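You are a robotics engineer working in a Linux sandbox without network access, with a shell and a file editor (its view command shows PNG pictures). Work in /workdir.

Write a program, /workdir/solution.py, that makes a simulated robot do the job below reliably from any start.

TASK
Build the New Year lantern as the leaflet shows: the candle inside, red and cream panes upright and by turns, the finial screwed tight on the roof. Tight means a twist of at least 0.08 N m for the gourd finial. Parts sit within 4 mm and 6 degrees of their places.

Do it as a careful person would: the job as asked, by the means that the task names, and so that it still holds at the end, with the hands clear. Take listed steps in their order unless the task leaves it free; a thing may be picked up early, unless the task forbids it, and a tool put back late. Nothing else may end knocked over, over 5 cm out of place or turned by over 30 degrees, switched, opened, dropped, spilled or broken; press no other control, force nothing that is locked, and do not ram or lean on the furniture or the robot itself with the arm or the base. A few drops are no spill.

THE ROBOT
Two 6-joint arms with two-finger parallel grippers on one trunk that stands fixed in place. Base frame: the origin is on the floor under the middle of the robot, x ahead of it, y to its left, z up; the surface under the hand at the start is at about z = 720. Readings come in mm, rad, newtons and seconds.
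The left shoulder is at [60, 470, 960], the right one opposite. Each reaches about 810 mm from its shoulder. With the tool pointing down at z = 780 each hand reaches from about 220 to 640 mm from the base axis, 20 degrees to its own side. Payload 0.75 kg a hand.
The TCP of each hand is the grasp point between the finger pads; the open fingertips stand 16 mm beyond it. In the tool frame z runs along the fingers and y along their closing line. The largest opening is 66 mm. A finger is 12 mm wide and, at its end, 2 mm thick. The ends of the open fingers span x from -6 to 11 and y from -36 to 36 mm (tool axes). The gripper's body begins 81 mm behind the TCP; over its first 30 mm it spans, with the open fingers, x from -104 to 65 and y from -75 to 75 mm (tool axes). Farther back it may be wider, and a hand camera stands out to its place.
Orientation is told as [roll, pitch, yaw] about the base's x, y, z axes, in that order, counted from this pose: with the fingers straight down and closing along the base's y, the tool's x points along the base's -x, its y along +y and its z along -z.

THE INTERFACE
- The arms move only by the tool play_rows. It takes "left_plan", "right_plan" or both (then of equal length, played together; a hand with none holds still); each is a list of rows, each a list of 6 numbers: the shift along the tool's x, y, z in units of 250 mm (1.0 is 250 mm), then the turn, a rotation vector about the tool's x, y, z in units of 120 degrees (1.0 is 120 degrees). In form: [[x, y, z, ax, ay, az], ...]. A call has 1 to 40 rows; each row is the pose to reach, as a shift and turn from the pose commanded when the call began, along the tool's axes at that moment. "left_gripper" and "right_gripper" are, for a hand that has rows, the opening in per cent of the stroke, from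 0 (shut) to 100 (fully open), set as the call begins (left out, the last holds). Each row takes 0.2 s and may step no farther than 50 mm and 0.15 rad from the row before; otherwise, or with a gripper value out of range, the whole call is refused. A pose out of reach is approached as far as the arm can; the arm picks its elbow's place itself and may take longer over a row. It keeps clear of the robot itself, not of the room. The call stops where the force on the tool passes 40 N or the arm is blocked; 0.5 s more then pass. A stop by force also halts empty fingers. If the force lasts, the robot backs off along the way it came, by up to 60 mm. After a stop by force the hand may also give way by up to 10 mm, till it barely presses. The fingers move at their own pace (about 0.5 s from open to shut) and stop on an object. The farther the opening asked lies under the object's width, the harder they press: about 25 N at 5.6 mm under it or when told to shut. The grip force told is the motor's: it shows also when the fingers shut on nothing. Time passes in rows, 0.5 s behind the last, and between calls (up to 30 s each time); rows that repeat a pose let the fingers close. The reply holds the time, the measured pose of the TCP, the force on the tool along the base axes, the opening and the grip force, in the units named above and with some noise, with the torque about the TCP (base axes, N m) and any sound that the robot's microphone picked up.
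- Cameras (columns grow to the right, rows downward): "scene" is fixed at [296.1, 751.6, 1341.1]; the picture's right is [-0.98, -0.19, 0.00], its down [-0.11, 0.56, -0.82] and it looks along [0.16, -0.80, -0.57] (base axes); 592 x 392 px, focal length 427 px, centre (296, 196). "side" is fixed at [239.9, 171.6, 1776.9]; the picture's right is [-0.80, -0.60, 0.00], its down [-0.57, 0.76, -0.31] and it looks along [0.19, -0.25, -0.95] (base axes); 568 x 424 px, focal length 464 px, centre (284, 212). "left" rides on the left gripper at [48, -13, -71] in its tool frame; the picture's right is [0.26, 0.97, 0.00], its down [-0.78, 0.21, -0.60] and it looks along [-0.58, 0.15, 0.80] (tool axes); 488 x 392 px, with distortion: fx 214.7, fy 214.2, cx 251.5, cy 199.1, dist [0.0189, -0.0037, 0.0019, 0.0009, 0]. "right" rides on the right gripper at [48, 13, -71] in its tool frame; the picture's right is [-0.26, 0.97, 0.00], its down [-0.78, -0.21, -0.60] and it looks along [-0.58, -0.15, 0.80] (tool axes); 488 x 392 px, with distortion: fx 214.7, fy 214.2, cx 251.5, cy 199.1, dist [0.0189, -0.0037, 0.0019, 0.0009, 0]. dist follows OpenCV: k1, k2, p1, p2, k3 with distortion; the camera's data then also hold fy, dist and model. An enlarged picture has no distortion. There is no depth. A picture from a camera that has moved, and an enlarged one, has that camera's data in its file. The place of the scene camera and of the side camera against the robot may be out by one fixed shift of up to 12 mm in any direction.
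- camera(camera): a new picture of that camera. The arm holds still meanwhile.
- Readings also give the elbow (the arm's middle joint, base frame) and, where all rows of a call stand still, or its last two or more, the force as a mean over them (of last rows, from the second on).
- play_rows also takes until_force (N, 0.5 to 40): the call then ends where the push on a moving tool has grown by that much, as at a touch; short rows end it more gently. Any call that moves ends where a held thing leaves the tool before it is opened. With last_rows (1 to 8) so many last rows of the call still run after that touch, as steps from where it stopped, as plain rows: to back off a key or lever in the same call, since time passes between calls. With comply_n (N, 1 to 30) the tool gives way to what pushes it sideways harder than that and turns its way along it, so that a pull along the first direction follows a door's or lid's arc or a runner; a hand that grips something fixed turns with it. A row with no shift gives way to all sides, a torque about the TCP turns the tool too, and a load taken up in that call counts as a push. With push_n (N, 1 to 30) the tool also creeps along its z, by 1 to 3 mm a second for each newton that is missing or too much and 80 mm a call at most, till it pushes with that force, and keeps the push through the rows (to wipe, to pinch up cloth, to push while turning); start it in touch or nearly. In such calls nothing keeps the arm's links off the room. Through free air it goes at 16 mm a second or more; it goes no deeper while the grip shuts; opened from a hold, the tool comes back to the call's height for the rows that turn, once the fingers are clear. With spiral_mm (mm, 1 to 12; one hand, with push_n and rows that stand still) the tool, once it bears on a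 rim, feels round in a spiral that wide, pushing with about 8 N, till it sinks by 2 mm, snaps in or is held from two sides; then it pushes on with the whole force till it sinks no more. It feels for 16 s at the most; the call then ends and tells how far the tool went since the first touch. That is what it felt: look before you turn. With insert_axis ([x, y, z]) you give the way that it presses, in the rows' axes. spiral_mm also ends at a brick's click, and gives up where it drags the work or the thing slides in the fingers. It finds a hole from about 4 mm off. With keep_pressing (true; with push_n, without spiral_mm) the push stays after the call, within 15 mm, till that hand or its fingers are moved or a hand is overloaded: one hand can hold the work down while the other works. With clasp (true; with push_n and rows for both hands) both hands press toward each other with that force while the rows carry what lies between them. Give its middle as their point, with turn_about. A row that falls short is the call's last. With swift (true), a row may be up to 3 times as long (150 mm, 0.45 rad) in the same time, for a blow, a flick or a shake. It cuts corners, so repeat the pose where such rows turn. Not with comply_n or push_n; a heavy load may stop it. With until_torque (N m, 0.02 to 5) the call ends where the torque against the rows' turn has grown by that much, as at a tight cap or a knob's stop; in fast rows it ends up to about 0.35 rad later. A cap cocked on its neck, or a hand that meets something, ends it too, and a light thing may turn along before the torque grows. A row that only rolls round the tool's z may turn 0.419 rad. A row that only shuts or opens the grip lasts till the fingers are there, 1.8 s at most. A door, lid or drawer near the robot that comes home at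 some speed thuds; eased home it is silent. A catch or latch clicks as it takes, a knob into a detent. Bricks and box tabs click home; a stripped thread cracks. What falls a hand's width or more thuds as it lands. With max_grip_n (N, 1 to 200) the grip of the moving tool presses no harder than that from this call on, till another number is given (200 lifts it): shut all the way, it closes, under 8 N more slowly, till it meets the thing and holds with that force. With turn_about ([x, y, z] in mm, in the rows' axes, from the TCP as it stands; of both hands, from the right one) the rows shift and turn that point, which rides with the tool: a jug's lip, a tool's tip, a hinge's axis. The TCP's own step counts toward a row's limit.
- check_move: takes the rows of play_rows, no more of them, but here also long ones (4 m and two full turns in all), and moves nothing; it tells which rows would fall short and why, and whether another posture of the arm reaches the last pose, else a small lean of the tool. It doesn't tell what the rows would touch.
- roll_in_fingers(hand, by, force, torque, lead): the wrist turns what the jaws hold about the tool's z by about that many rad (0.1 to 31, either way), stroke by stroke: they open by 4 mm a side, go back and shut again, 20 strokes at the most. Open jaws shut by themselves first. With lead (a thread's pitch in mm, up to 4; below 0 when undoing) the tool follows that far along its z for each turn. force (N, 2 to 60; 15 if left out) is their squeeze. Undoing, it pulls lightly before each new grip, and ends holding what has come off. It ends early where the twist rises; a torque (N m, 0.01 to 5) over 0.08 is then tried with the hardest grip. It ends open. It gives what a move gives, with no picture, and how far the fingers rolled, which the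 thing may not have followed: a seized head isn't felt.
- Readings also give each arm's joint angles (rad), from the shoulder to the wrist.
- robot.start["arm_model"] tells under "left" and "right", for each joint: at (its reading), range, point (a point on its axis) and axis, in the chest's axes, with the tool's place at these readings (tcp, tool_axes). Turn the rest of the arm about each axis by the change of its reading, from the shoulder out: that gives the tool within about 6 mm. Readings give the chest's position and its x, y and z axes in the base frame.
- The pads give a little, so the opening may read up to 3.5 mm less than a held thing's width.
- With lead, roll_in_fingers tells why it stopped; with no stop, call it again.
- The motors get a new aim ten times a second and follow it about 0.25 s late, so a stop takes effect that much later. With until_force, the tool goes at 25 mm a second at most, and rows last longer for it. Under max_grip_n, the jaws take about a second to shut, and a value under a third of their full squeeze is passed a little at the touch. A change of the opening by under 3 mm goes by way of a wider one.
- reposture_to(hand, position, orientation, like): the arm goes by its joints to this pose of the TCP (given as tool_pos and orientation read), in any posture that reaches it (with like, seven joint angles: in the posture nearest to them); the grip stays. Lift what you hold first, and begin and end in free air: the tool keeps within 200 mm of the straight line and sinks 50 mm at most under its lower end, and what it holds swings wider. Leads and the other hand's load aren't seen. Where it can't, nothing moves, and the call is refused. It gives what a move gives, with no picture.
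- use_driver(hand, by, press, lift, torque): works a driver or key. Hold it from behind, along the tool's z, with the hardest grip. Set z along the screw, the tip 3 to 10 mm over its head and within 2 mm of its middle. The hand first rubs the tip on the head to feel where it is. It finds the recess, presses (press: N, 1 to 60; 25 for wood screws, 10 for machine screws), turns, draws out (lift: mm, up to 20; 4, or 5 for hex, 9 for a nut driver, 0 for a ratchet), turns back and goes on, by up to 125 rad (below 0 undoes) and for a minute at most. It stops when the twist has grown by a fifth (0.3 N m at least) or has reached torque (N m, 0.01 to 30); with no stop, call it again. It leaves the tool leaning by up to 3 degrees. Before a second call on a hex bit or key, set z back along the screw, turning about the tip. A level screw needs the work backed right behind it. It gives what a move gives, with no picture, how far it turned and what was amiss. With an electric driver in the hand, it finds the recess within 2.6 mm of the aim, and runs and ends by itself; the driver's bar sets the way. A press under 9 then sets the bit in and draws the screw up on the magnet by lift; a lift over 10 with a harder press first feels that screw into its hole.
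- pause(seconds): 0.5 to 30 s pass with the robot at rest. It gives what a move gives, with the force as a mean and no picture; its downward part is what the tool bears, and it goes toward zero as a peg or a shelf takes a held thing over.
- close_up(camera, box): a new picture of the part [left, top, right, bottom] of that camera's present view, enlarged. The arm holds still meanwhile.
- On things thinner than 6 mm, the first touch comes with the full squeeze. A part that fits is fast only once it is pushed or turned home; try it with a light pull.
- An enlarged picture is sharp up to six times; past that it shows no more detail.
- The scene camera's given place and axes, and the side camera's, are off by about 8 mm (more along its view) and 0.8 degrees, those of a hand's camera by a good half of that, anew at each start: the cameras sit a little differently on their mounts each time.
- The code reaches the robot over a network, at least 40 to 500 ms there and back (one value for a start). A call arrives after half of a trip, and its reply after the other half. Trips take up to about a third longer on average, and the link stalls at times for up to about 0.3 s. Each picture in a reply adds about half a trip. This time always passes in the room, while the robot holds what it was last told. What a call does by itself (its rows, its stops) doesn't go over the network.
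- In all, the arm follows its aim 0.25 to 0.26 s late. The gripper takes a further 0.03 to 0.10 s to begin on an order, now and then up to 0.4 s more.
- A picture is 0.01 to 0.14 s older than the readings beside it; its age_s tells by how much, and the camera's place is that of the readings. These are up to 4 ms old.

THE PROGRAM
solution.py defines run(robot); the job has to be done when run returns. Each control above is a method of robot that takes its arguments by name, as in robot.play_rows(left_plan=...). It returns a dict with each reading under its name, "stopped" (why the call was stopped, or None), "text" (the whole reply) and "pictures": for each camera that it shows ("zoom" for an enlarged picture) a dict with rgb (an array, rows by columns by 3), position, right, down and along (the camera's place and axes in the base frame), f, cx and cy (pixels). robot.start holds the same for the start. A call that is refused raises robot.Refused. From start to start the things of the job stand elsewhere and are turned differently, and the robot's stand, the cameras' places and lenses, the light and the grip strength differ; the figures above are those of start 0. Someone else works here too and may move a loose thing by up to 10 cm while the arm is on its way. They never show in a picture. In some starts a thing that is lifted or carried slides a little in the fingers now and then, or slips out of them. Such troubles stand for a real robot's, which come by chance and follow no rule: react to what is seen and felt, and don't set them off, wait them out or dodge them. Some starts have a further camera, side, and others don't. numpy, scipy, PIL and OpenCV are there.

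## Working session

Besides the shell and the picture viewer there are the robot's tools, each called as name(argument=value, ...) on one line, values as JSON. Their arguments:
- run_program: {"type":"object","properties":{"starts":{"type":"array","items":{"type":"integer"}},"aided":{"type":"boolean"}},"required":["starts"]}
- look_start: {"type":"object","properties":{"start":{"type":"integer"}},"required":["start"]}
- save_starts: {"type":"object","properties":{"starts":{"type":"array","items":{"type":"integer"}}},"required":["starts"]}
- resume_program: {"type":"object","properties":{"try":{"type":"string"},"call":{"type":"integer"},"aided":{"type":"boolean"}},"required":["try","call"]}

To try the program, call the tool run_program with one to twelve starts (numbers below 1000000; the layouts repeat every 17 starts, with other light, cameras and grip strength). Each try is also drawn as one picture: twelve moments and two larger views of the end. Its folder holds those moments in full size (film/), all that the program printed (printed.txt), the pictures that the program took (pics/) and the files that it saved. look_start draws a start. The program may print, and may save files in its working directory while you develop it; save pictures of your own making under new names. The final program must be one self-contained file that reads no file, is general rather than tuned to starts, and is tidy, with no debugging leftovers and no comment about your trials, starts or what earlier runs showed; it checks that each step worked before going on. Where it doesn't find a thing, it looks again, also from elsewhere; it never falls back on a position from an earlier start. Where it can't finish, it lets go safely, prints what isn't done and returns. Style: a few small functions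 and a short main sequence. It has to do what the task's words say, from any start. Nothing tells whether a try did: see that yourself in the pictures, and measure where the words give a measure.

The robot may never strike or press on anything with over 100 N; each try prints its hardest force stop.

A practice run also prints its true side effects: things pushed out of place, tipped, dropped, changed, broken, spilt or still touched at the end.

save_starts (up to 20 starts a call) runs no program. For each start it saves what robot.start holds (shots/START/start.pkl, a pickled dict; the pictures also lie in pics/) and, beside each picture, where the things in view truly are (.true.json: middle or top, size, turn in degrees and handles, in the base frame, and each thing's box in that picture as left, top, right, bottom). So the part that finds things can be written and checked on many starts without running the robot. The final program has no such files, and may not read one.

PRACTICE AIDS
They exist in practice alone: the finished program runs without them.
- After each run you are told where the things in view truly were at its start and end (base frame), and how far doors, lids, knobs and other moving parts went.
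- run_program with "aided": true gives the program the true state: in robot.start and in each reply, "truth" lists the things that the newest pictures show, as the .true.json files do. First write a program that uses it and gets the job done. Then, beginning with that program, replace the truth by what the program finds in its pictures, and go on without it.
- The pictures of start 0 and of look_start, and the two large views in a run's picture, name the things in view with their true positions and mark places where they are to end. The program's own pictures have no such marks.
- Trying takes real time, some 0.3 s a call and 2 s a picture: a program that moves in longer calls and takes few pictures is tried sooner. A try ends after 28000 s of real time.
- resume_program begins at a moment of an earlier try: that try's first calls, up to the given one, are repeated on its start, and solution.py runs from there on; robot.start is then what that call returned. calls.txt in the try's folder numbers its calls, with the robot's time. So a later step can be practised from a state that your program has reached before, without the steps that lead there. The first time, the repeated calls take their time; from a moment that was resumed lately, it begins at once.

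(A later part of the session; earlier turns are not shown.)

View /workdir/tmp/m_scene.png

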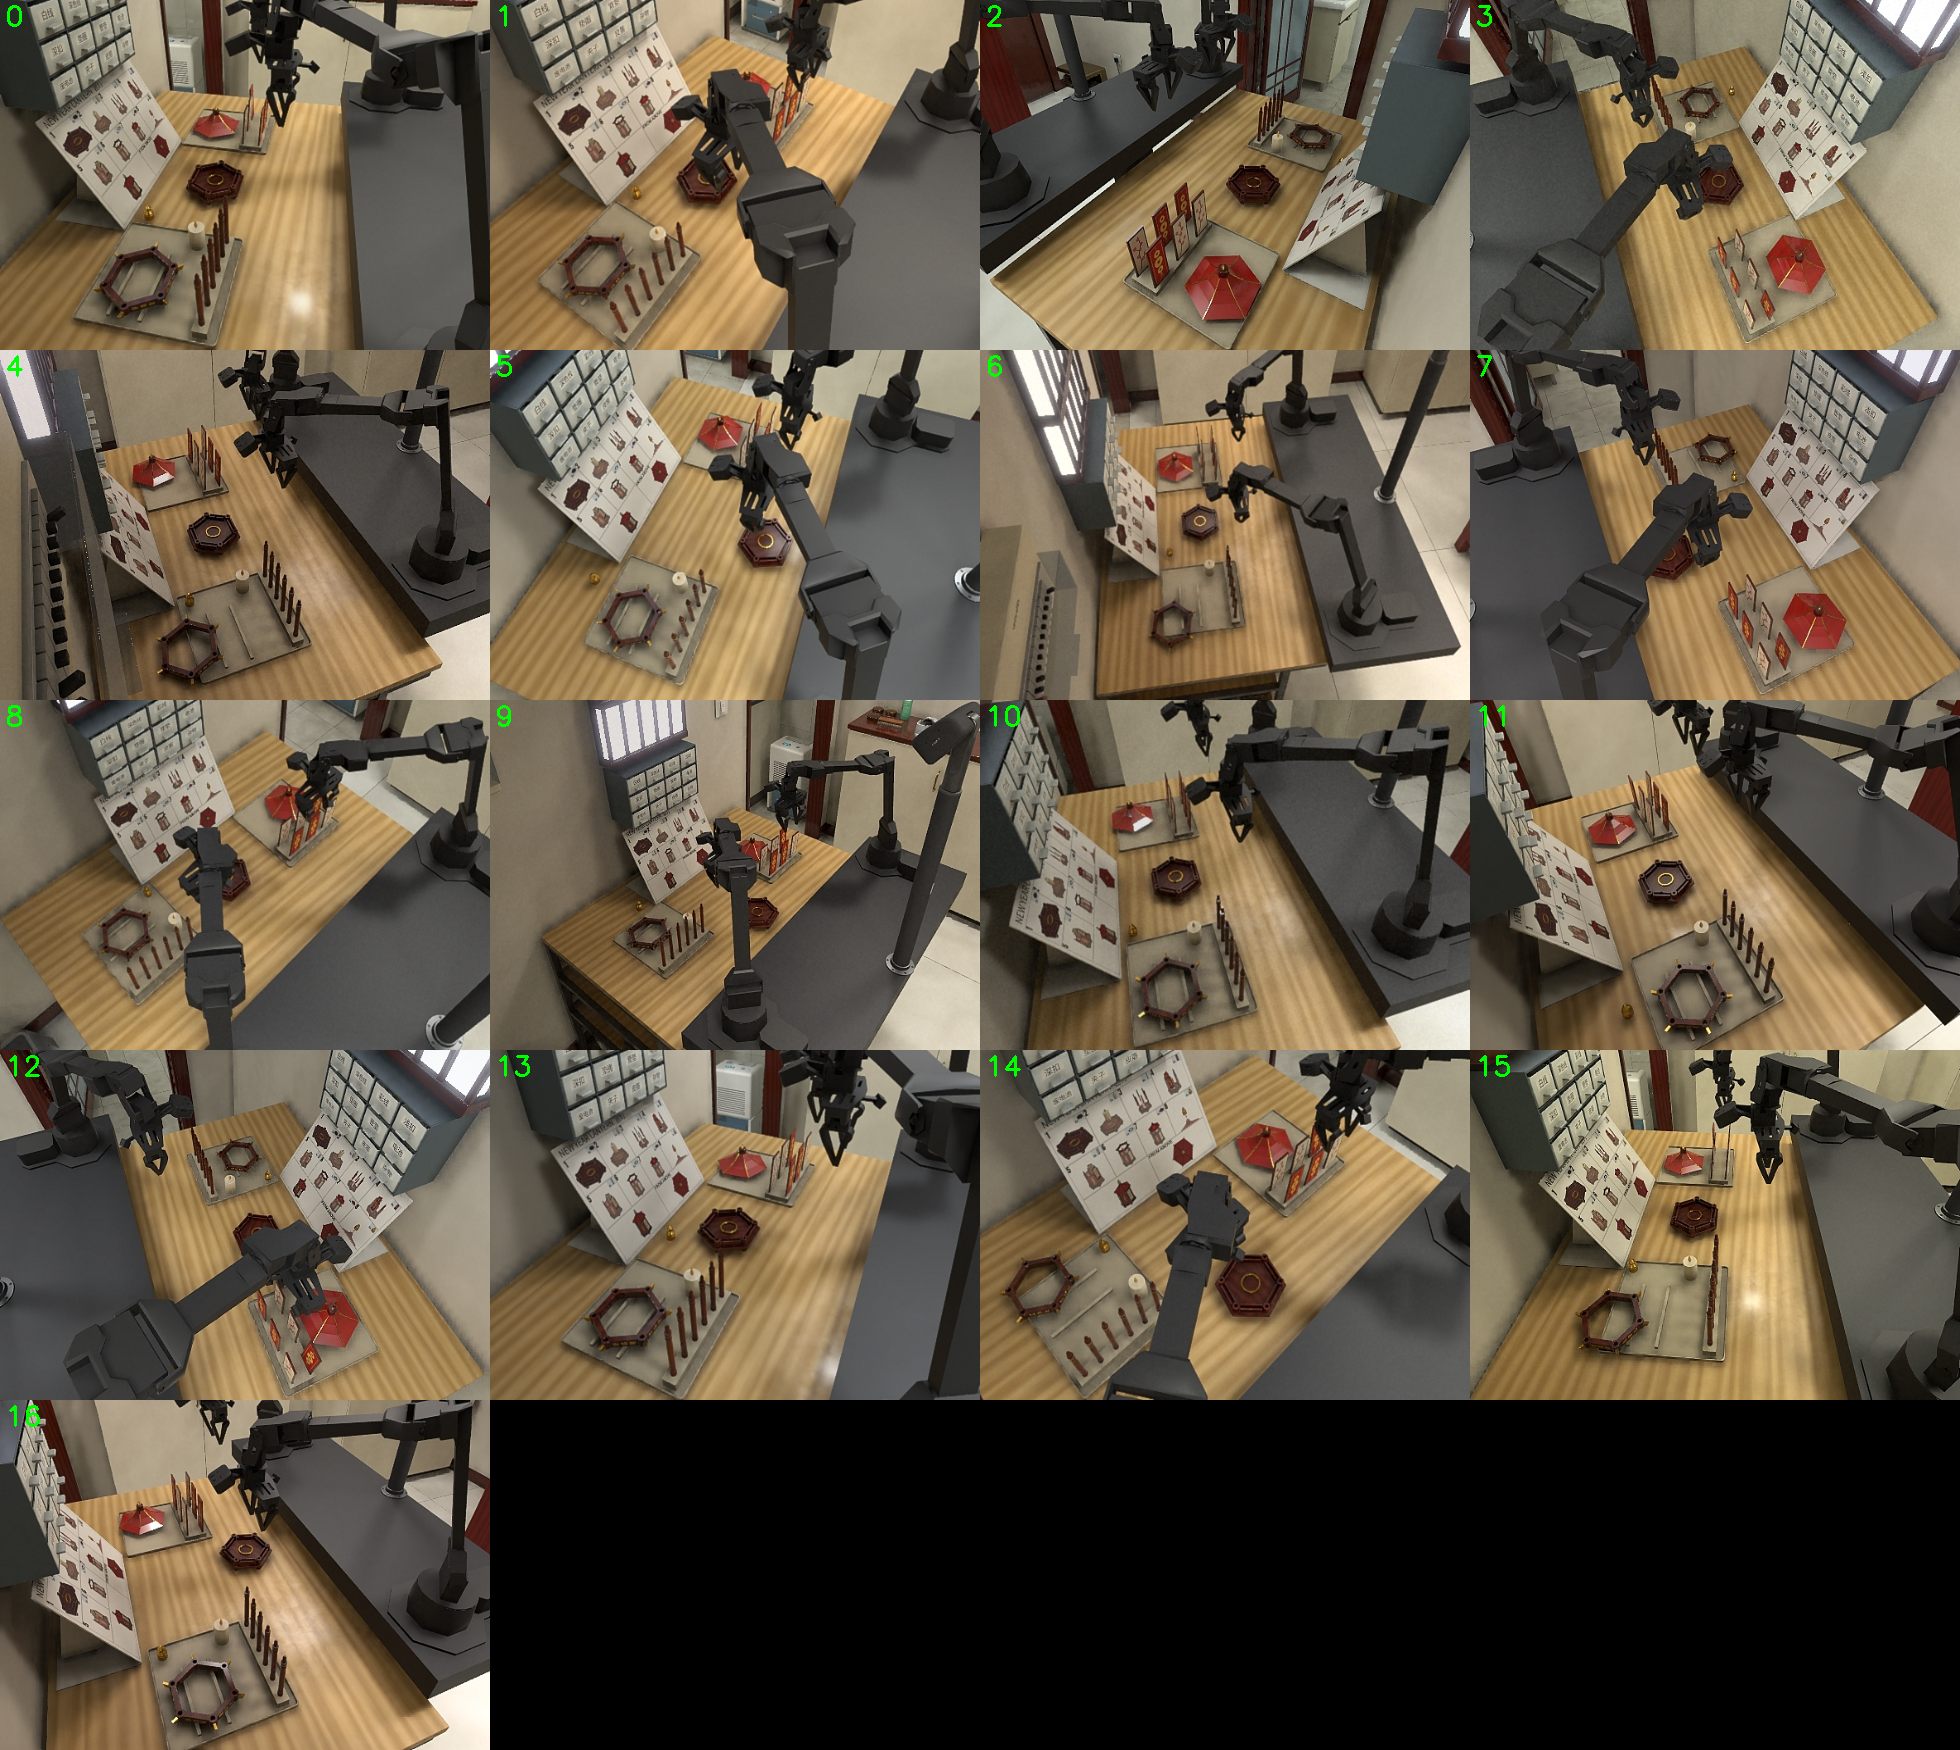

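View /workdir/tmp/m_side.png

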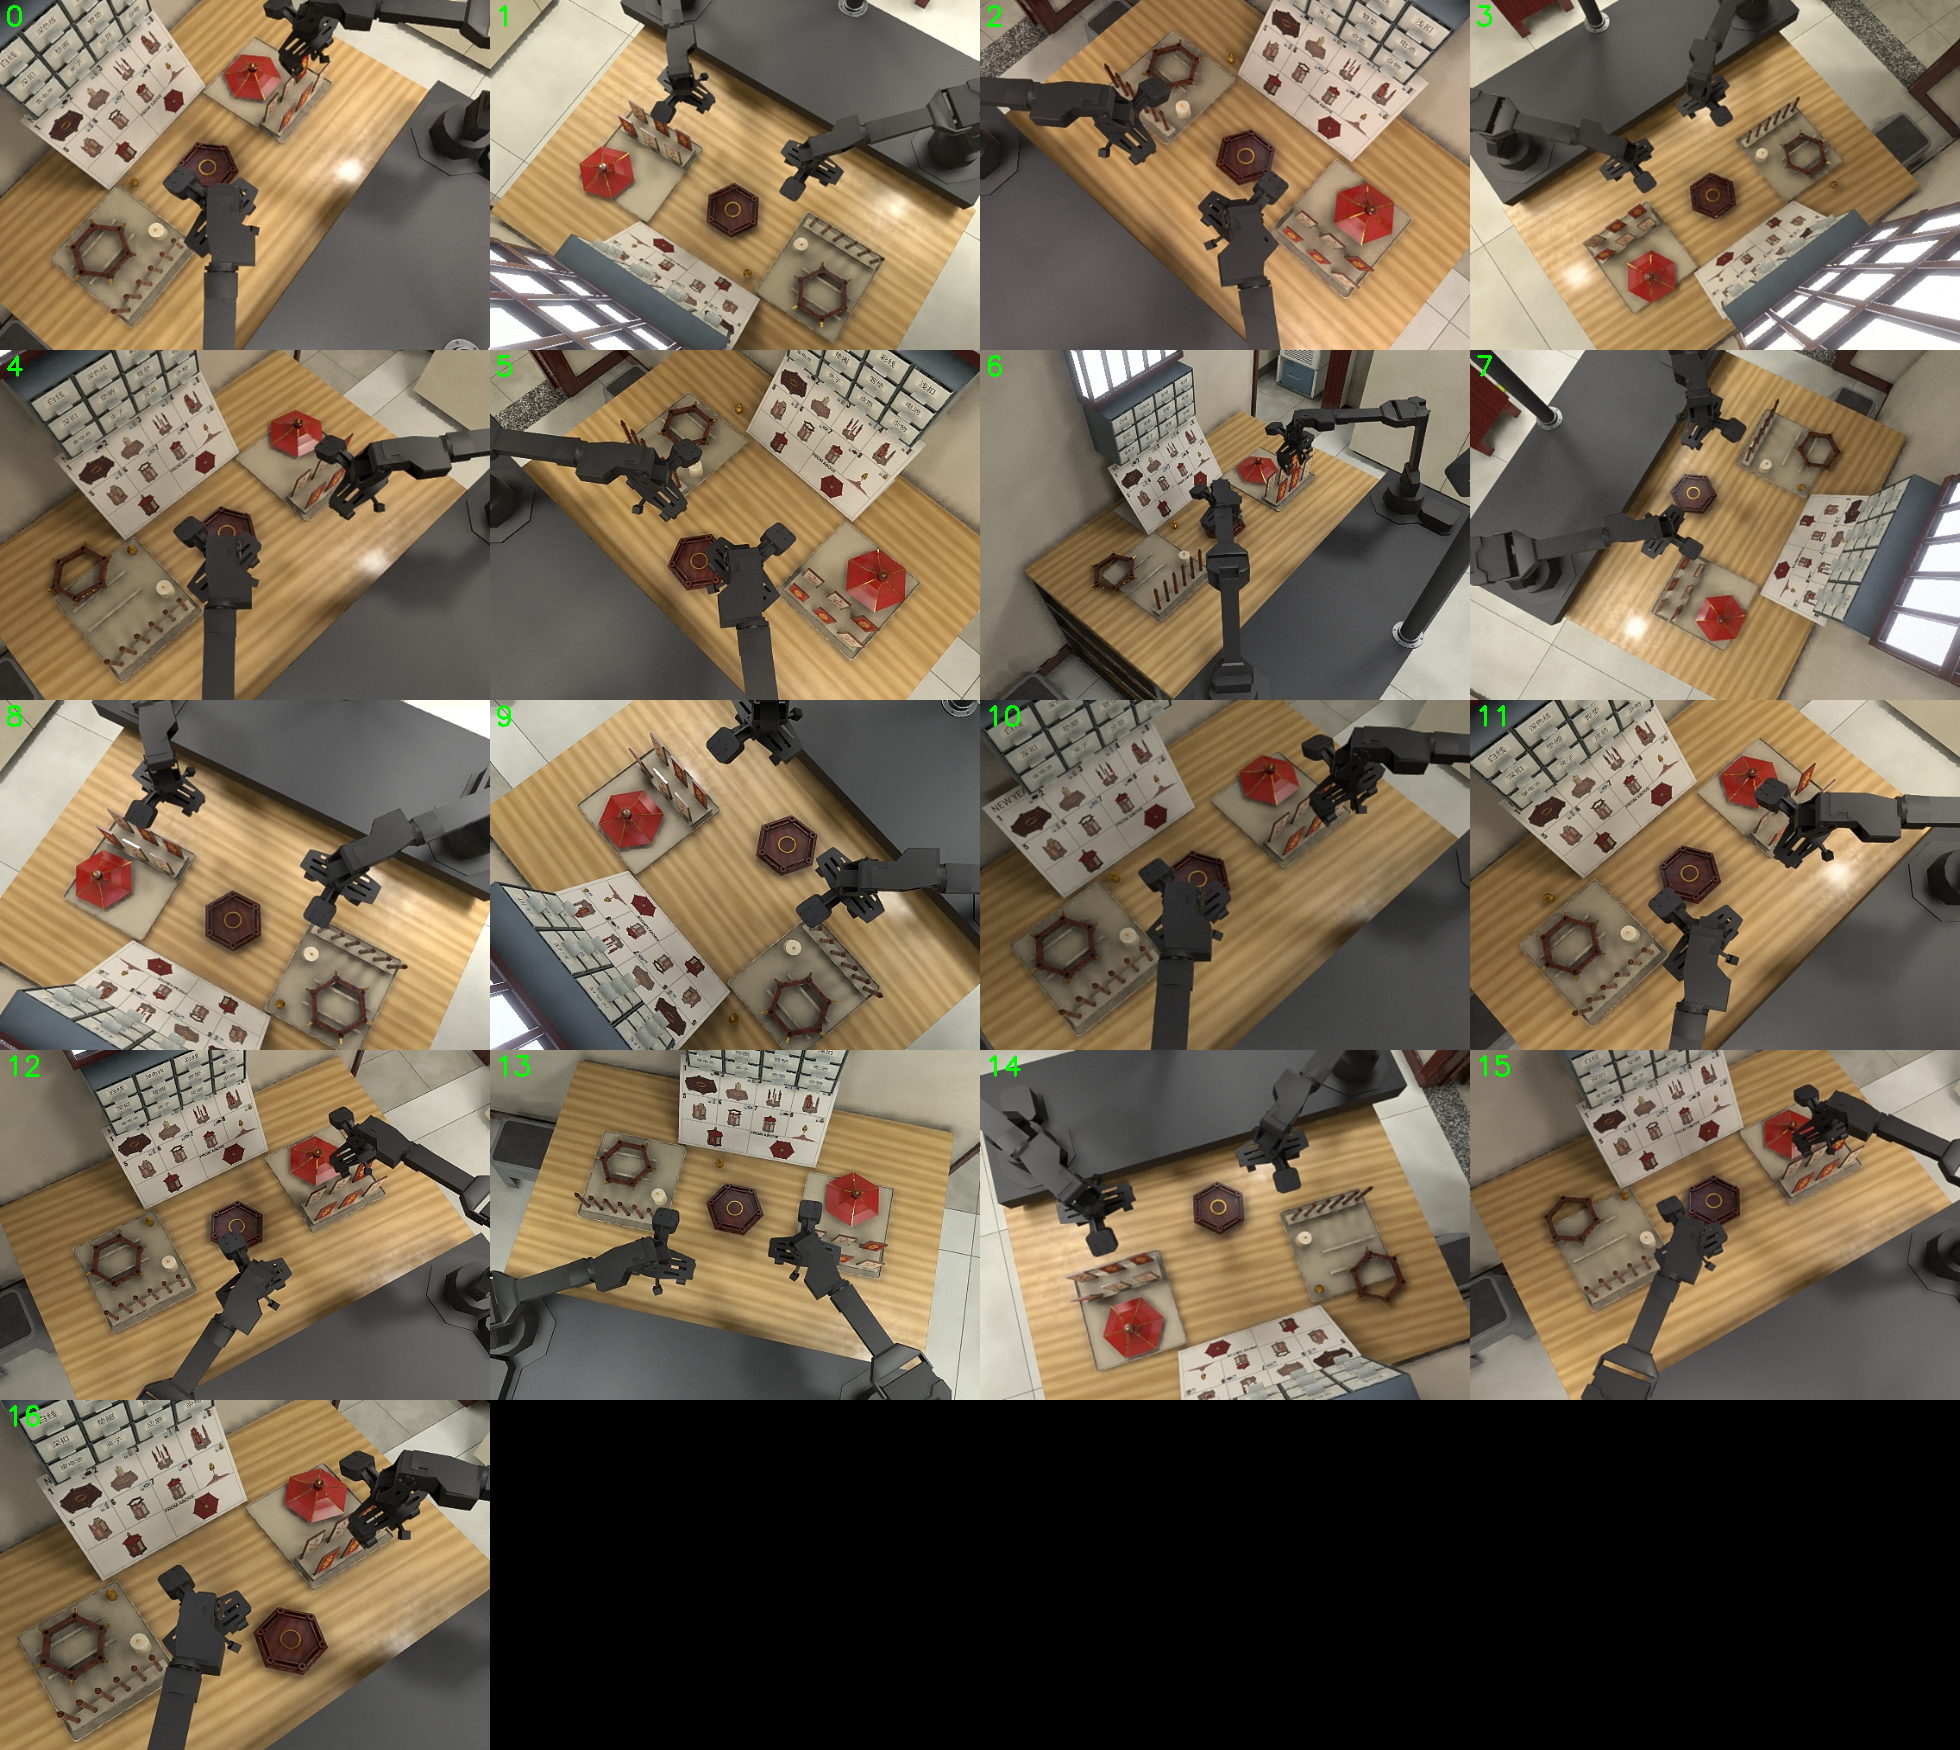

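```bash
cd /workdir; python3 - <<'E'
import json
for s in range(17):
    seen={}
    for c in ['scene','side','left','right']:
        d=json.load(open(f'shots/{s}/pics/000_{c}.true.json'))
        for t in d['things']:
            seen[t['name']]=t
    print(s,[ (n,t['centre'],t['size'],t['yaw'],t['foot_top_z']) for n,t in seen.items() if not any(k in n for k in ['post','pane','candle','roof','base','crown'])], set(k for t in seen.values() for k in t))
E
cat > solution.py <<'E'
import numpy as np, cv2
def save(n,r):
    for k,p in r['pictures'].items():
        cv2.imwrite(f'{n}_{k}.png',p['rgb'][:,:,::-1])
def run(robot):
    import os,sys
    print(os.getcwd(), [x for x in dir(robot) if not x.startswith('_')])
    print(robot.start.get('truth'))
    r=robot.close_up(camera='side',box=[15,40,225,235]); print(r['text']); save('leaf',r)
    print({k:v for k,v in r['pictures']['zoom'].items() if k!='rgb'}, r['pictures']['zoom']['rgb'].shape)
    r=robot.close_up(camera='scene',box=[40,60,220,260]); save('leaf2',r)
    r=robot.close_up(camera='side',box=[195,160,290,235]); save('base',r)
    r=robot.close_up(camera='scene',box=[215,170,305,235]); save('base2',r)
    r=robot.close_up(camera='scene',box=[225,90,330,175]); save('roof',r)
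    r=robot.close_up(camera='scene',box=[105,255,235,365]); save('crown',r)
    r=robot.close_up(camera='scene',box=[160,210,290,310]); save('fin',r)
    r=robot.close_up(camera='scene',box=[210,290,290,380]); save('post',r)
    r=robot.play_rows(left_plan=[[0,0,0,0,0,0]]); print(r['text']); print(r.keys(), r['pictures'].keys())
E
```

```text
0 [] {'yaw', 'foot_top_z', 'size', 'name', 'box', 'centre', 'tilt'}
1 [] {'yaw', 'foot_top_z', 'size', 'name', 'box', 'centre', 'tilt'}
2 [] {'yaw', 'foot_top_z', 'size', 'name', 'box', 'centre', 'tilt'}
3 [] {'yaw', 'foot_top_z', 'size', 'name', 'box', 'centre', 'tilt'}
4 [] {'yaw', 'foot_top_z', 'size', 'name', 'box', 'centre', 'tilt'}
5 [] {'yaw', 'foot_top_z', 'size', 'name', 'box', 'centre', 'tilt'}
6 [] {'yaw', 'foot_top_z', 'size', 'name', 'box', 'centre', 'tilt'}
7 [] {'yaw', 'foot_top_z', 'size', 'name', 'box', 'centre', 'tilt'}
8 [] {'yaw', 'foot_top_z', 'size', 'name', 'box', 'centre', 'tilt'}
9 [] {'yaw', 'foot_top_z', 'size', 'name', 'box', 'centre', 'tilt'}
10 [] {'yaw', 'foot_top_z', 'size', 'name', 'box', 'centre', 'tilt'}
11 [] {'yaw', 'foot_top_z', 'size', 'name', 'box', 'centre', 'tilt'}
12 [] {'yaw', 'foot_top_z', 'size', 'name', 'box', 'centre', 'tilt'}
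13 [] {'yaw', 'foot_top_z', 'size', 'name', 'box', 'centre', 'tilt'}
14 [] {'yaw', 'foot_top_z', 'size', 'name', 'box', 'centre', 'tilt'}
15 [] {'yaw', 'foot_top_z', 'size', 'name', 'box', 'centre', 'tilt'}
16 [] {'yaw', 'foot_top_z', 'size', 'name', 'box', 'centre', 'tilt'}
```

run_program(starts=[0], aided=true)

```text
start 0: the program ran to its end; ended at 3 s after 9 calls; force stops 0; side effects: none; picture: runs/002_start0/film.png
truly, at the start (base frame, mm): lantern base middle [535.0, -50.0, 739.0], turned -90.0 degrees; lantern post middle [450.0, 365.0, 798.0], turned -90.0 degrees; lantern post middle [450.0, 325.0, 798.0], turned -90.0 degrees; lantern post middle [450.0, 285.0, 798.0], turned -90.0 degrees; lantern post middle [450.0, 245.0, 798.0], turned -90.0 degrees; lantern post middle [450.0, 205.0, 798.0], turned -90.0 degrees; lantern post middle [450.0, 165.0, 798.0], turned -90.0 degrees; lantern crown middle [605.0, 295.0, 742.0], turned -90.0 degrees; battery candle middle [520.0, 170.0, 761.0], turned -90.0 degrees; red lantern pane middle [442.0, -283.0, 787.0], turned -90.0 degrees; cream lantern pane middle [442.0, -447.0, 787.0], turned -90.0 degrees; red lantern pane middle [442.0, -365.0, 787.0], turned -90.0 degrees; cream lantern pane middle [495.0, -283.0, 787.0], turned -90.0 degrees; red lantern pane middle [501.0, -447.0, 787.0], turned -90.0 degrees; cream lantern pane middle [495.0, -365.0, 787.0], turned -90.0 degrees; lantern roof middle [616.0, -365.0, 765.0], turned -90.0 degrees
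truly, at the end (base frame, mm): lantern base middle [535.0, -50.0, 739.0], turned -90.0 degrees; lantern post middle [450.0, 365.0, 798.0], turned -90.0 degrees; lantern post middle [450.0, 325.0, 798.0], turned -90.0 degrees; lantern post middle [450.0, 285.0, 798.0], turned -90.0 degrees; lantern post middle [450.0, 245.0, 798.0], turned -90.0 degrees; lantern post middle [450.0, 205.0, 798.0], turned -90.0 degrees; lantern post middle [450.0, 165.0, 798.0], turned -90.0 degrees; lantern crown middle [605.0, 295.0, 742.0], turned -90.0 degrees; battery candle middle [520.0, 170.0, 761.0], turned -90.0 degrees; red lantern pane middle [442.0, -283.0, 787.0], turned -90.0 degrees; cream lantern pane middle [442.0, -447.0, 787.0], turned -90.0 degrees; red lantern pane middle [442.0, -365.0, 787.0], turned -90.0 degrees; cream lantern pane middle [495.0, -283.0, 787.0], turned -90.0 degrees; red lantern pane middle [501.0, -447.0, 787.0], turned -90.0 degrees; cream lantern pane middle [495.0, -365.0, 787.0], turned -90.0 degrees; lantern roof middle [616.0, -365.0, 765.0], turned -90.0 degrees
tre': [442.0, -447.0, 787.0], 'size': [50.0, 5.0, 124.0], 'yaw': -90.0, 'tilt': 3, 'foot_top_z': [725.0, 849.0]}, {'name': 'red lantern pane', 'centre': [442.0, -365.0, 787.0], 'size': [50.0, 5.0, 124.0], 'yaw': -90.0, 'tilt': 3, 'foot_top_z': [725.0, 849.0]}, {'name': 'cream lantern pane', 'centre': [495.0, -283.0, 787.0], 'size': [50.0, 5.0, 124.0], 'yaw': -90.0, 'tilt': 3, 'foot_top_z': [725.0, 849.0]}, {'name': 'red lantern pane', 'centre': [501.0, -447.0, 787.0], 'size': [50.0, 5.0, 124.0], 'yaw': -90.0, 'tilt': 3, 'foot_top_z': [725.0, 849.0]}, {'name': 'cream lantern pane', 'centre': [495.0, -365.0, 787.0], 'size': [50.0, 5.0, 124.0], 'yaw': -90.0, 'tilt': 3, 'foot_top_z':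 [725.0, 849.0]}, {'name': 'lantern roof', 'centre': [616.0, -365.0, 765.0], 'size': [176.0, 152.0, 81.0], 'yaw': -90.0, 'tilt': 0, 'foot_top_z': [725.0, 806.0]}]
2.17 times; it has an f, cx and cy of its own
{'position': array([ 239.9,  171.6, 1776.9]), 'right': array([-0.8016, -0.5978,  0.    ]), 'down': array([-0.5681,  0.7618, -0.3114]), 'along': array([ 0.1862, -0.2496, -0.9503]), 'f': 1008.4, 'cx': 617.5, 'cy': 374.0, 'age_s': 0.106} (424, 568, 3)
clock: 2.9
left_tool_pos: [343.2, 88.3, 1030.4]
left_orientation: [0.012, 0.009, 0.0]
left_ft_force: [-3.6, 7.3, -4.0]
left_mean force: [-4.86, 6.34, -3.89]
left_wrist_torque: [-0.25, -0.15, 0.0]
left_grip_width: 65.9
left_finger_force: 0.0
left_joint angles: [0.932, 0.429, 0.0, 1.068, 0.002, 1.66, 0.932]
left_elbow: [167.1, 325.9, 1208.1]
right_tool_pos: [450.1, -326.6, 997.0]
right_orientation: [-0.007, 0.01, 0.004]
right_ft_force: [-3.3, -1.7, -2.3]
right_mean force: [-3.43, -1.52, -1.68]
right_wrist_torque: [0.14, -0.2, 0.01]
right_grip_width: 65.9
right_finger_force: 0.0
right_joint angles: [0.353, 0.213, 0.0, 1.504, -0.002, 1.436, 0.349]
right_elbow: [174.1, -428.0, 1240.9]
left joints allow a turn about the tool's z of: [3.84, -2.094]
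chest position: [0.1, 0.0, 960.1]
chest axes: [[1.0, 0.0, 0.0], [0.0, 1.0, 0.0], [0.0, 0.0, 1.0]]
dict_keys(['stopped', 'text', 'clock', 'left_tool_pos', 'left_orientation', 'left_ft_force', 'left_mean force', 'left_wrist_torque', 'left_grip_width', 'left_finger_force', 'left_joint angles', 'left_elbow', 'right_tool_pos', 'right_orientation', 'right_ft_force', 'right_mean force', 'right_wrist_torque', 'right_grip_width', 'right_finger_force', 'right_joint angles', 'right_elbow', "left joints allow a turn about the tool's z of", 'chest position', 'chest axes', 'truth', 'pictures']) dict_keys([])
```

```bash
cd /workdir; ls -R runs | head -60; head -c 1200 runs/002_start0/printed.txt; cat runs/002_start0/calls.txt; cd runs/002_start0; python3 - <<'E'
import cv2,numpy as np
ims=[cv2.resize(cv2.imread(f'{n}_zoom.png'),(888,600),interpolation=cv2.INTER_CUBIC) for n in ['leaf','leaf2','base','base2','roof','crown','fin','post']]
cv2.imwrite('/workdir/tmp/a.png',np.vstack([np.hstack(ims[:2]),np.hstack(ims[2:4])]))
cv2.imwrite('/workdir/tmp/b.png',np.vstack([np.hstack(ims[4:6]),np.hstack(ims[6:8])]))
E
```

```text
runs:
002_start0

runs/002_start0:
base2_zoom.png
base_zoom.png
calls.txt
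crown_zoom.png
film
film.png
fin_zoom.png
leaf2_zoom.png
leaf_zoom.png
pics
post_zoom.png
printed.txt
roof_zoom.png
solution.py

runs/002_start0/film:
00_0s.png
01_0s.png
02_0s.png
03_0s.png
04_0s.png
05_0s.png
06_3s.png
07_3s.png
08_3s.png
09_3s.png
10_3s.png
11_3s.png

runs/002_start0/pics:
000_left.json
000_left.png
000_right.json
000_right.png
000_scene.json
000_scene.png
000_side.json
000_side.png
001_zoom.json
001_zoom.png
002_zoom.json
002_zoom.png
003_zoom.json
003_zoom.png
004_zoom.json
004_zoom.png
005_zoom.json
005_zoom.png
006_zoom.json
006_zoom.png
007_zoom.json
007_zoom.png
008_zoom.json
008_zoom.png
/workdir/runs/002_start0 ['Refused', 'start']
[{'name': 'lantern base', 'centre': [535.0, -50.0, 739.0], 'size': [172.0, 149.0, 38.0], 'yaw': -90.0, 'tilt': 0, 'foot_top_z': [720.0, 758.0]}, {'name': 'lantern post', 'centre': [450.0, 365.0, 798.0], 'size': [13.0, 13.0, 144.0], 'yaw': -90.0, 'tilt': 0, 'foot_top_z': [726.0, 870.0]}, {'name': 'lantern post', 'centre': [450.0, 325.0, 798.0], 'size': [13.0, 13.0, 144.0], 'yaw': -90.0, 'tilt': 0, 'foot_top_z': [726.0, 870.0]}, {'name': 'lantern post', 'centre': [450.0, 285.0, 798.0], 'size': [13.0, 13.0, 144.0], 'yaw': -90.0, 'tilt': 0, 'foot_top_z': [726.0, 870.0]}, {'name': 'lantern post', 'centre': [450.0, 245.0, 798.0], 'size': [13.0, 13.0, 144.0], 'yaw': -90.0, 'tilt': 0, 'foot_top_z': [726.0, 870.0]}, {'name': 'lantern post', 'centre': [450.0, 205.0, 798.0], 'size': [13.0, 13.0, 144.0], 'yaw': -90.0, 'tilt': 0, 'foot_top_z': [726.0, 870.0]}, {'name': 'lantern post', 'centre': [450.0, 165.0, 798.0], 'size': [13.0, 13.0, 144.0], 'yaw': -90.0, 'tilt': 0, 'foot_top_z': [726.0, 870.0]}, {'name': 'lantern crown', 'centre': [605.0, 295.0, 742.0], 'size': [186.0, 164.0, 18.0], 'yaw': -90.0, 'tilt': 0, 'foot_top_z': [733.0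, 751.0]}, {'name1 0.1 s close_up
2 0.3 s close_up
3 0.6 s close_up
4 0.8 s close_up
5 1.1 s close_up
6 1.3 s close_up
7 1.7 s close_up
8 1.9 s close_up
9 2.9 s play_rows
```

View /workdir/tmp/a.png

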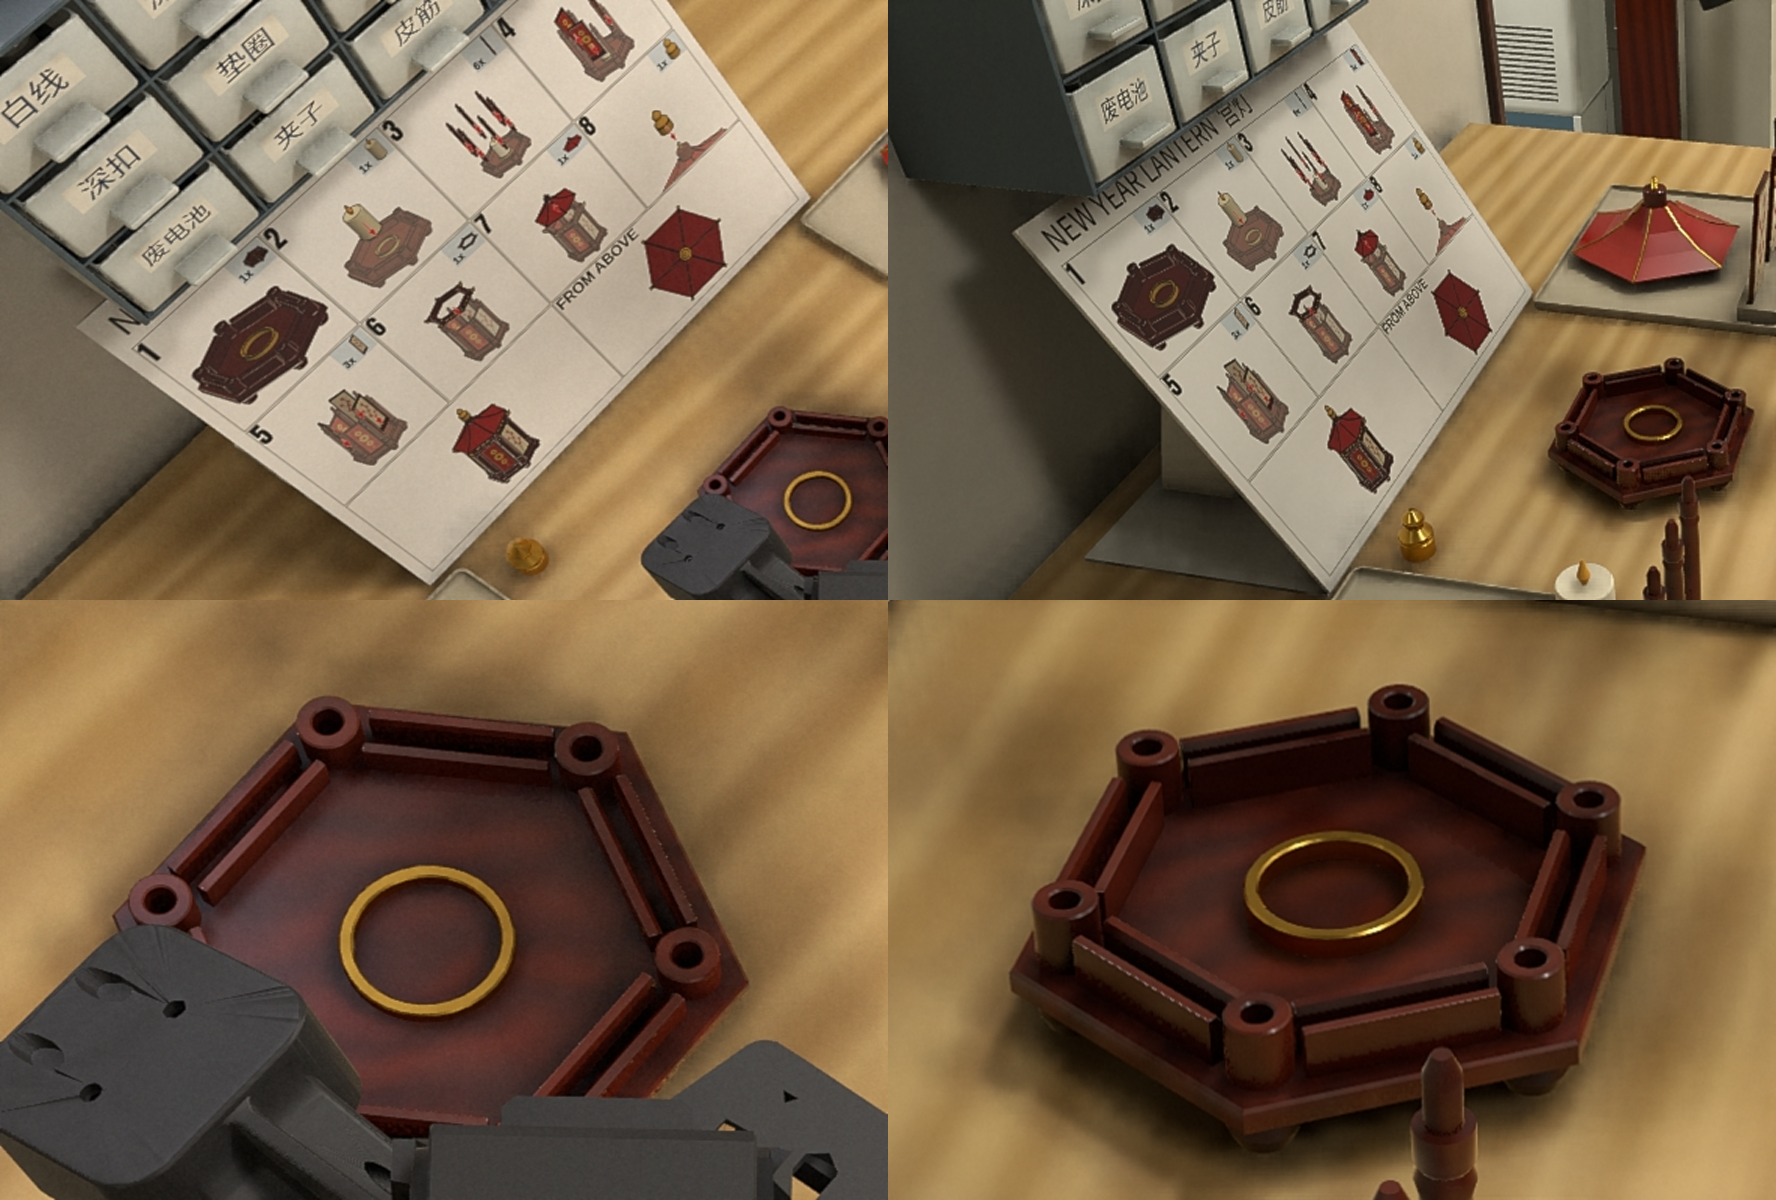

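View /workdir/tmp/b.png

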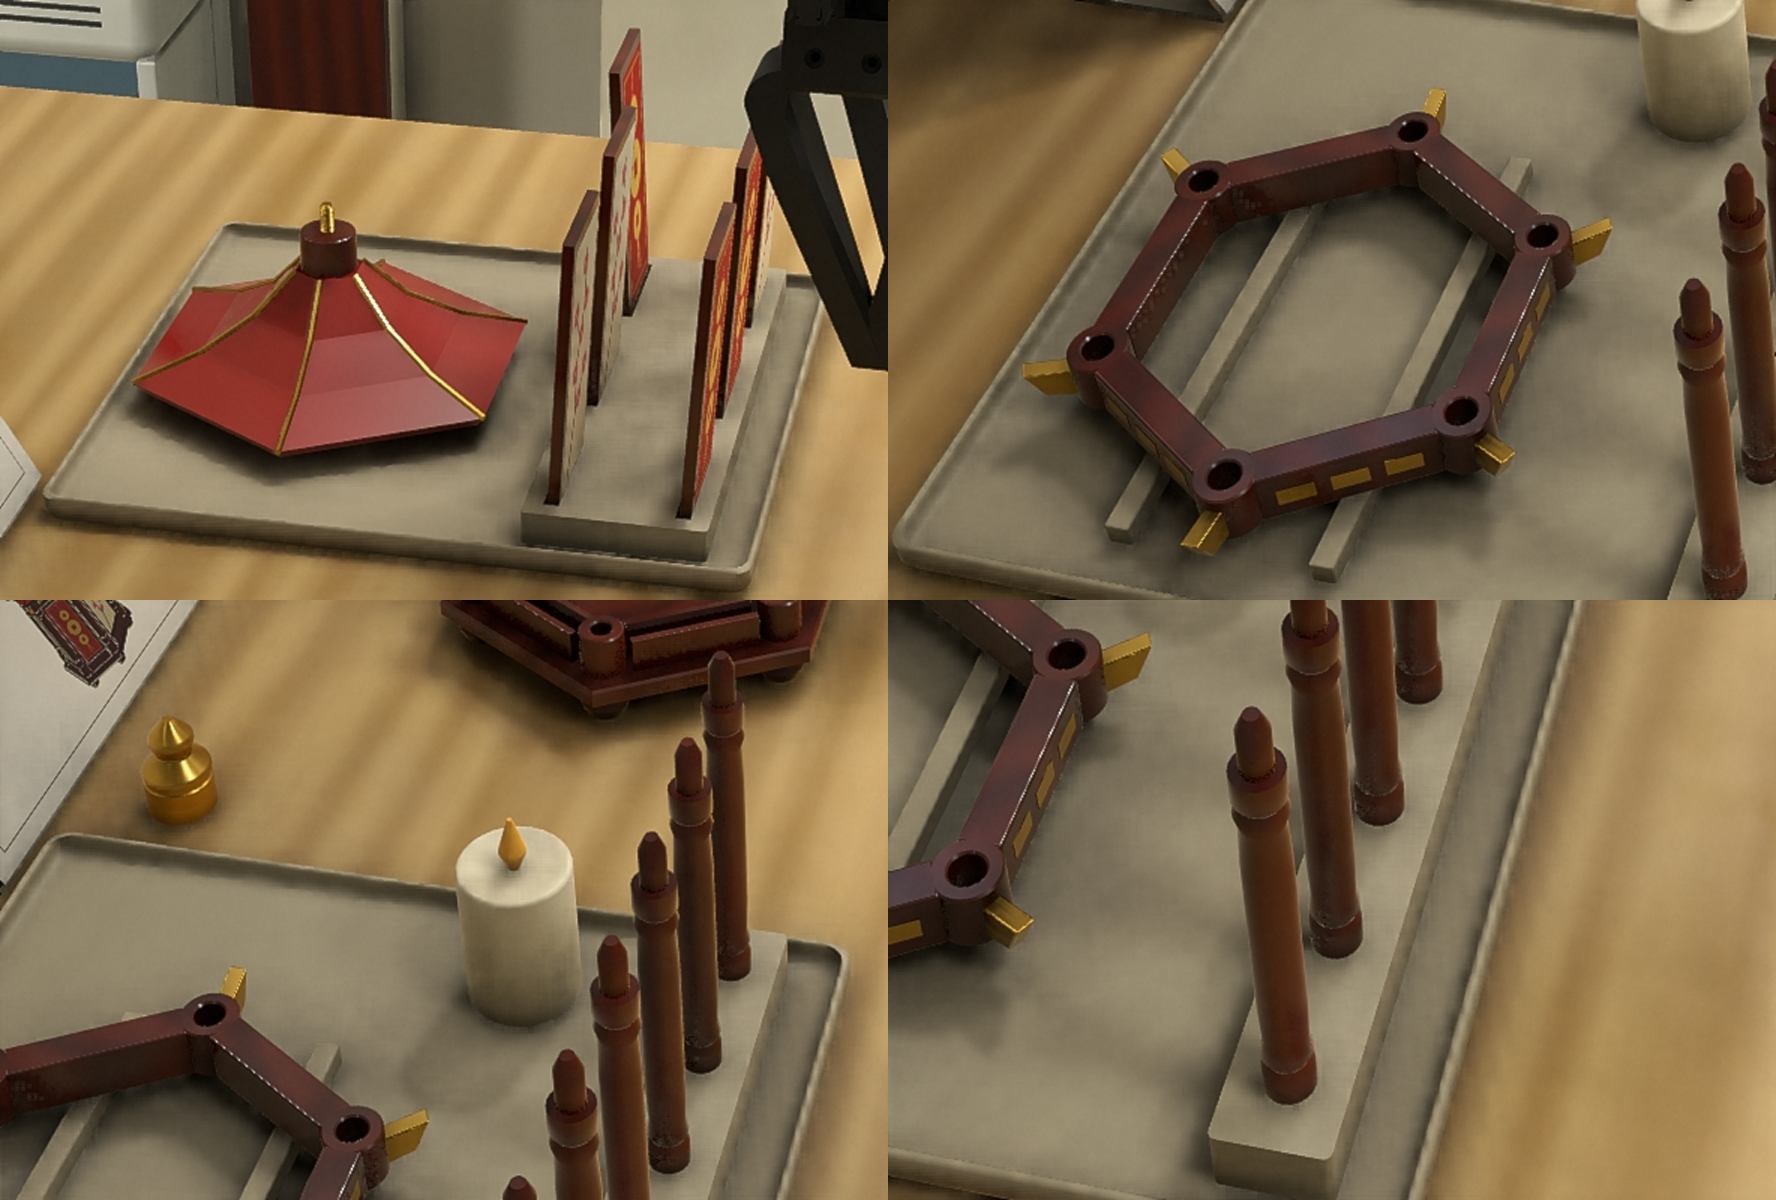

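```bash
cd /workdir; cat > solution.py <<'E'
import numpy as np, cv2, pickle
def proj(p,X):
    d=np.asarray(X,float)-p['position']
    z=d@p['along']
    return np.array([p['cx']+p['f']*(d@p['right'])/z,p['cy']+p['f']*(d@p['down'])/z]),z
def zoom(robot,cam,X,size):
    p=robot.start['pictures'][cam]
    (u,v),z=proj(p,X); h,w=p['rgb'].shape[:2]
    k=min(6,w/(size*p['f']/z))
    bw,bh=w/k/2,h/k/2
    u=np.clip(u,bw,w-bw); v=np.clip(v,bh,h-bh)
    r=robot.close_up(camera=cam,box=[u-bw,v-bh,u+bw,v+bh])
    return r['pictures']['zoom']
def run(robot):
    T={t['name']:t for t in robot.start['truth']}
    y0=T['battery candle']['centre'][1]-220
    out={}
    for cam in ['scene','side']:
        out[cam+'_base']=zoom(robot,cam,T['lantern base']['centre'],230)
        out[cam+'_crown']=zoom(robot,cam,T['lantern crown']['centre'],250)
        out[cam+'_roof']=zoom(robot,cam,T['lantern roof']['centre'],240)
        out[cam+'_panes']=zoom(robot,cam,[470,y0-315,790],300)
    if T['lantern base']['yaw']==-134:
        for i,(x,z) in enumerate([(790,930),(720,800)]):
            for j,y in enumerate([130,0,-130]):
                out[f'leaf{i}{j}']=zoom(robot,'scene',[x,y0+y,z],230)
    pickle.dump((out,robot.start['truth']),open('z.pkl','wb'))
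E
```

```text
(no output)
```

run_program(starts=[14,2], aided=true)

```text
start 14: the program ran to its end; ended at 1 s after 14 calls; force stops 0; side effects: none; picture: runs/003_start14/film.png
truly, at the start (base frame, mm): lantern base middle [348.0, -32.0, 739.0], turned -134.0 degrees; lantern post middle [450.0, 365.0, 798.0], turned -90.0 degrees; lantern post middle [450.0, 325.0, 798.0], turned -90.0 degrees; lantern post middle [450.0, 285.0, 798.0], turned -90.0 degrees; lantern post middle [450.0, 245.0, 798.0], turned -90.0 degrees; lantern post middle [450.0, 205.0, 798.0], turned -90.0 degrees; lantern post middle [450.0, 165.0, 798.0], turned -90.0 degrees; lantern crown middle [688.0, 334.0, 741.0], turned -1.0 degrees; battery candle middle [520.0, 170.0, 761.0], turned -90.0 degrees; red lantern pane middle [442.0, -283.0, 787.0], turned -90.0 degrees; cream lantern pane middle [442.0, -447.0, 787.0], turned -90.0 degrees; red lantern pane middle [442.0, -365.0, 787.0], turned -90.0 degrees; cream lantern pane middle [495.0, -283.0, 787.0], turned -90.0 degrees; red lantern pane middle [501.0, -447.0, 787.0], turned -90.0 degrees; cream lantern pane middle [495.0, -365.0, 787.0], turned -90.0 degrees; lantern roof middle [616.0, -365.0, 765.0], turned -90.0 degrees
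truly, at the end (base frame, mm): lantern base middle [348.0, -32.0, 739.0], turned -134.0 degrees; lantern post middle [450.0, 365.0, 798.0], turned -90.0 degrees; lantern post middle [450.0, 325.0, 798.0], turned -90.0 degrees; lantern post middle [450.0, 285.0, 798.0], turned -90.0 degrees; lantern post middle [450.0, 245.0, 798.0], turned -90.0 degrees; lantern post middle [450.0, 205.0, 798.0], turned -90.0 degrees; lantern post middle [450.0, 165.0, 798.0], turned -90.0 degrees; lantern crown middle [688.0, 334.0, 741.0], turned -1.0 degrees; battery candle middle [520.0, 170.0, 761.0], turned -90.0 degrees; red lantern pane middle [442.0, -283.0, 787.0], turned -90.0 degrees; cream lantern pane middle [442.0, -447.0, 787.0], turned -90.0 degrees; red lantern pane middle [442.0, -365.0, 787.0], turned -90.0 degrees; cream lantern pane middle [495.0, -283.0, 787.0], turned -90.0 degrees; red lantern pane middle [501.0, -447.0, 787.0], turned -90.0 degrees; cream lantern pane middle [495.0, -365.0, 787.0], turned -90.0 degrees; lantern roof middle [616.0, -365.0, 765.0], turned -90.0 degrees

start 2: the program ran to its end; ended at 5 s after 8 calls; force stops 0; side effects: none; picture: runs/003_start2/film.png
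truly, at the start (base frame, mm): lantern base middle [535.0, 0.0, 739.0], turned -90.0 degrees; lantern post middle [450.0, 415.0, 798.0], turned -90.0 degrees; lantern post middle [450.0, 375.0, 798.0], turned -90.0 degrees; lantern post middle [450.0, 335.0, 798.0], turned -90.0 degrees; lantern post middle [450.0, 295.0, 798.0], turned -90.0 degrees; lantern post middle [450.0, 255.0, 798.0], turned -90.0 degrees; lantern post middle [450.0, 215.0, 798.0], turned -90.0 degrees; lantern crown middle [605.0, 345.0, 742.0], turned -90.0 degrees; battery candle middle [520.0, 220.0, 761.0], turned -90.0 degrees; red lantern pane middle [442.0, -233.0, 787.0], turned -90.0 degrees; cream lantern pane middle [442.0, -397.0, 787.0], turned -90.0 degrees; red lantern pane middle [442.0, -315.0, 787.0], turned -90.0 degrees; cream lantern pane middle [495.0, -233.0, 787.0], turned -90.0 degrees; red lantern pane middle [495.0, -397.0, 787.0], turned -90.0 degrees; cream lantern pane middle [495.0, -315.0, 787.0], turned -90.0 degrees; lantern roof middle [626.0, -337.0, 765.0], turned -87.0 degrees
truly, at the end (base frame, mm): lantern base middle [535.0, 0.0, 739.0], turned -90.0 degrees; lantern post middle [450.0, 415.0, 798.0], turned -90.0 degrees; lantern post middle [450.0, 375.0, 798.0], turned -90.0 degrees; lantern post middle [450.0, 335.0, 798.0], turned -90.0 degrees; lantern post middle [450.0, 295.0, 798.0], turned -90.0 degrees; lantern post middle [450.0, 255.0, 798.0], turned -90.0 degrees; lantern post middle [450.0, 215.0, 798.0], turned -90.0 degrees; lantern crown middle [605.0, 345.0, 742.0], turned -90.0 degrees; battery candle middle [520.0, 220.0, 761.0], turned -90.0 degrees; red lantern pane middle [442.0, -233.0, 787.0], turned -90.0 degrees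; cream lantern pane middle [442.0, -397.0, 787.0], turned -90.0 degrees; red lantern pane middle [442.0, -315.0, 787.0], turned -90.0 degrees; cream lantern pane middle [495.0, -233.0, 787.0], turned -90.0 degrees; red lantern pane middle [495.0, -397.0, 787.0], turned -90.0 degrees; cream lantern pane middle [495.0, -315.0, 787.0], turned -90.0 degrees; lantern roof middle [626.0, -337.0, 765.0], turned -87.0 degrees
```

```bash
cd /workdir; python3 - <<'E'
import cv2,numpy as np,pickle
o,_=pickle.load(open('runs/003_start14/z.pkl','rb'))
o2,_=pickle.load(open('runs/003_start2/z.pkl','rb'))
g=lambda p:p['rgb'][:,:,::-1]
cv2.imwrite('tmp/a.png',np.vstack([np.hstack([g(o[f'leaf{i}{j}']) for j in range(3)]) for i in range(2)]))
r=lambda p:cv2.resize(g(p),(592,400))
cv2.imwrite('tmp/b.png',np.vstack([np.hstack([r(o['side_base']),r(o['scene_crown']),r(o['scene_panes'])]),np.hstack([r(o2['scene_panes']),r(o2['scene_roof']),r(o['side_crown'])])]))
E
```

```text
(no output)
```

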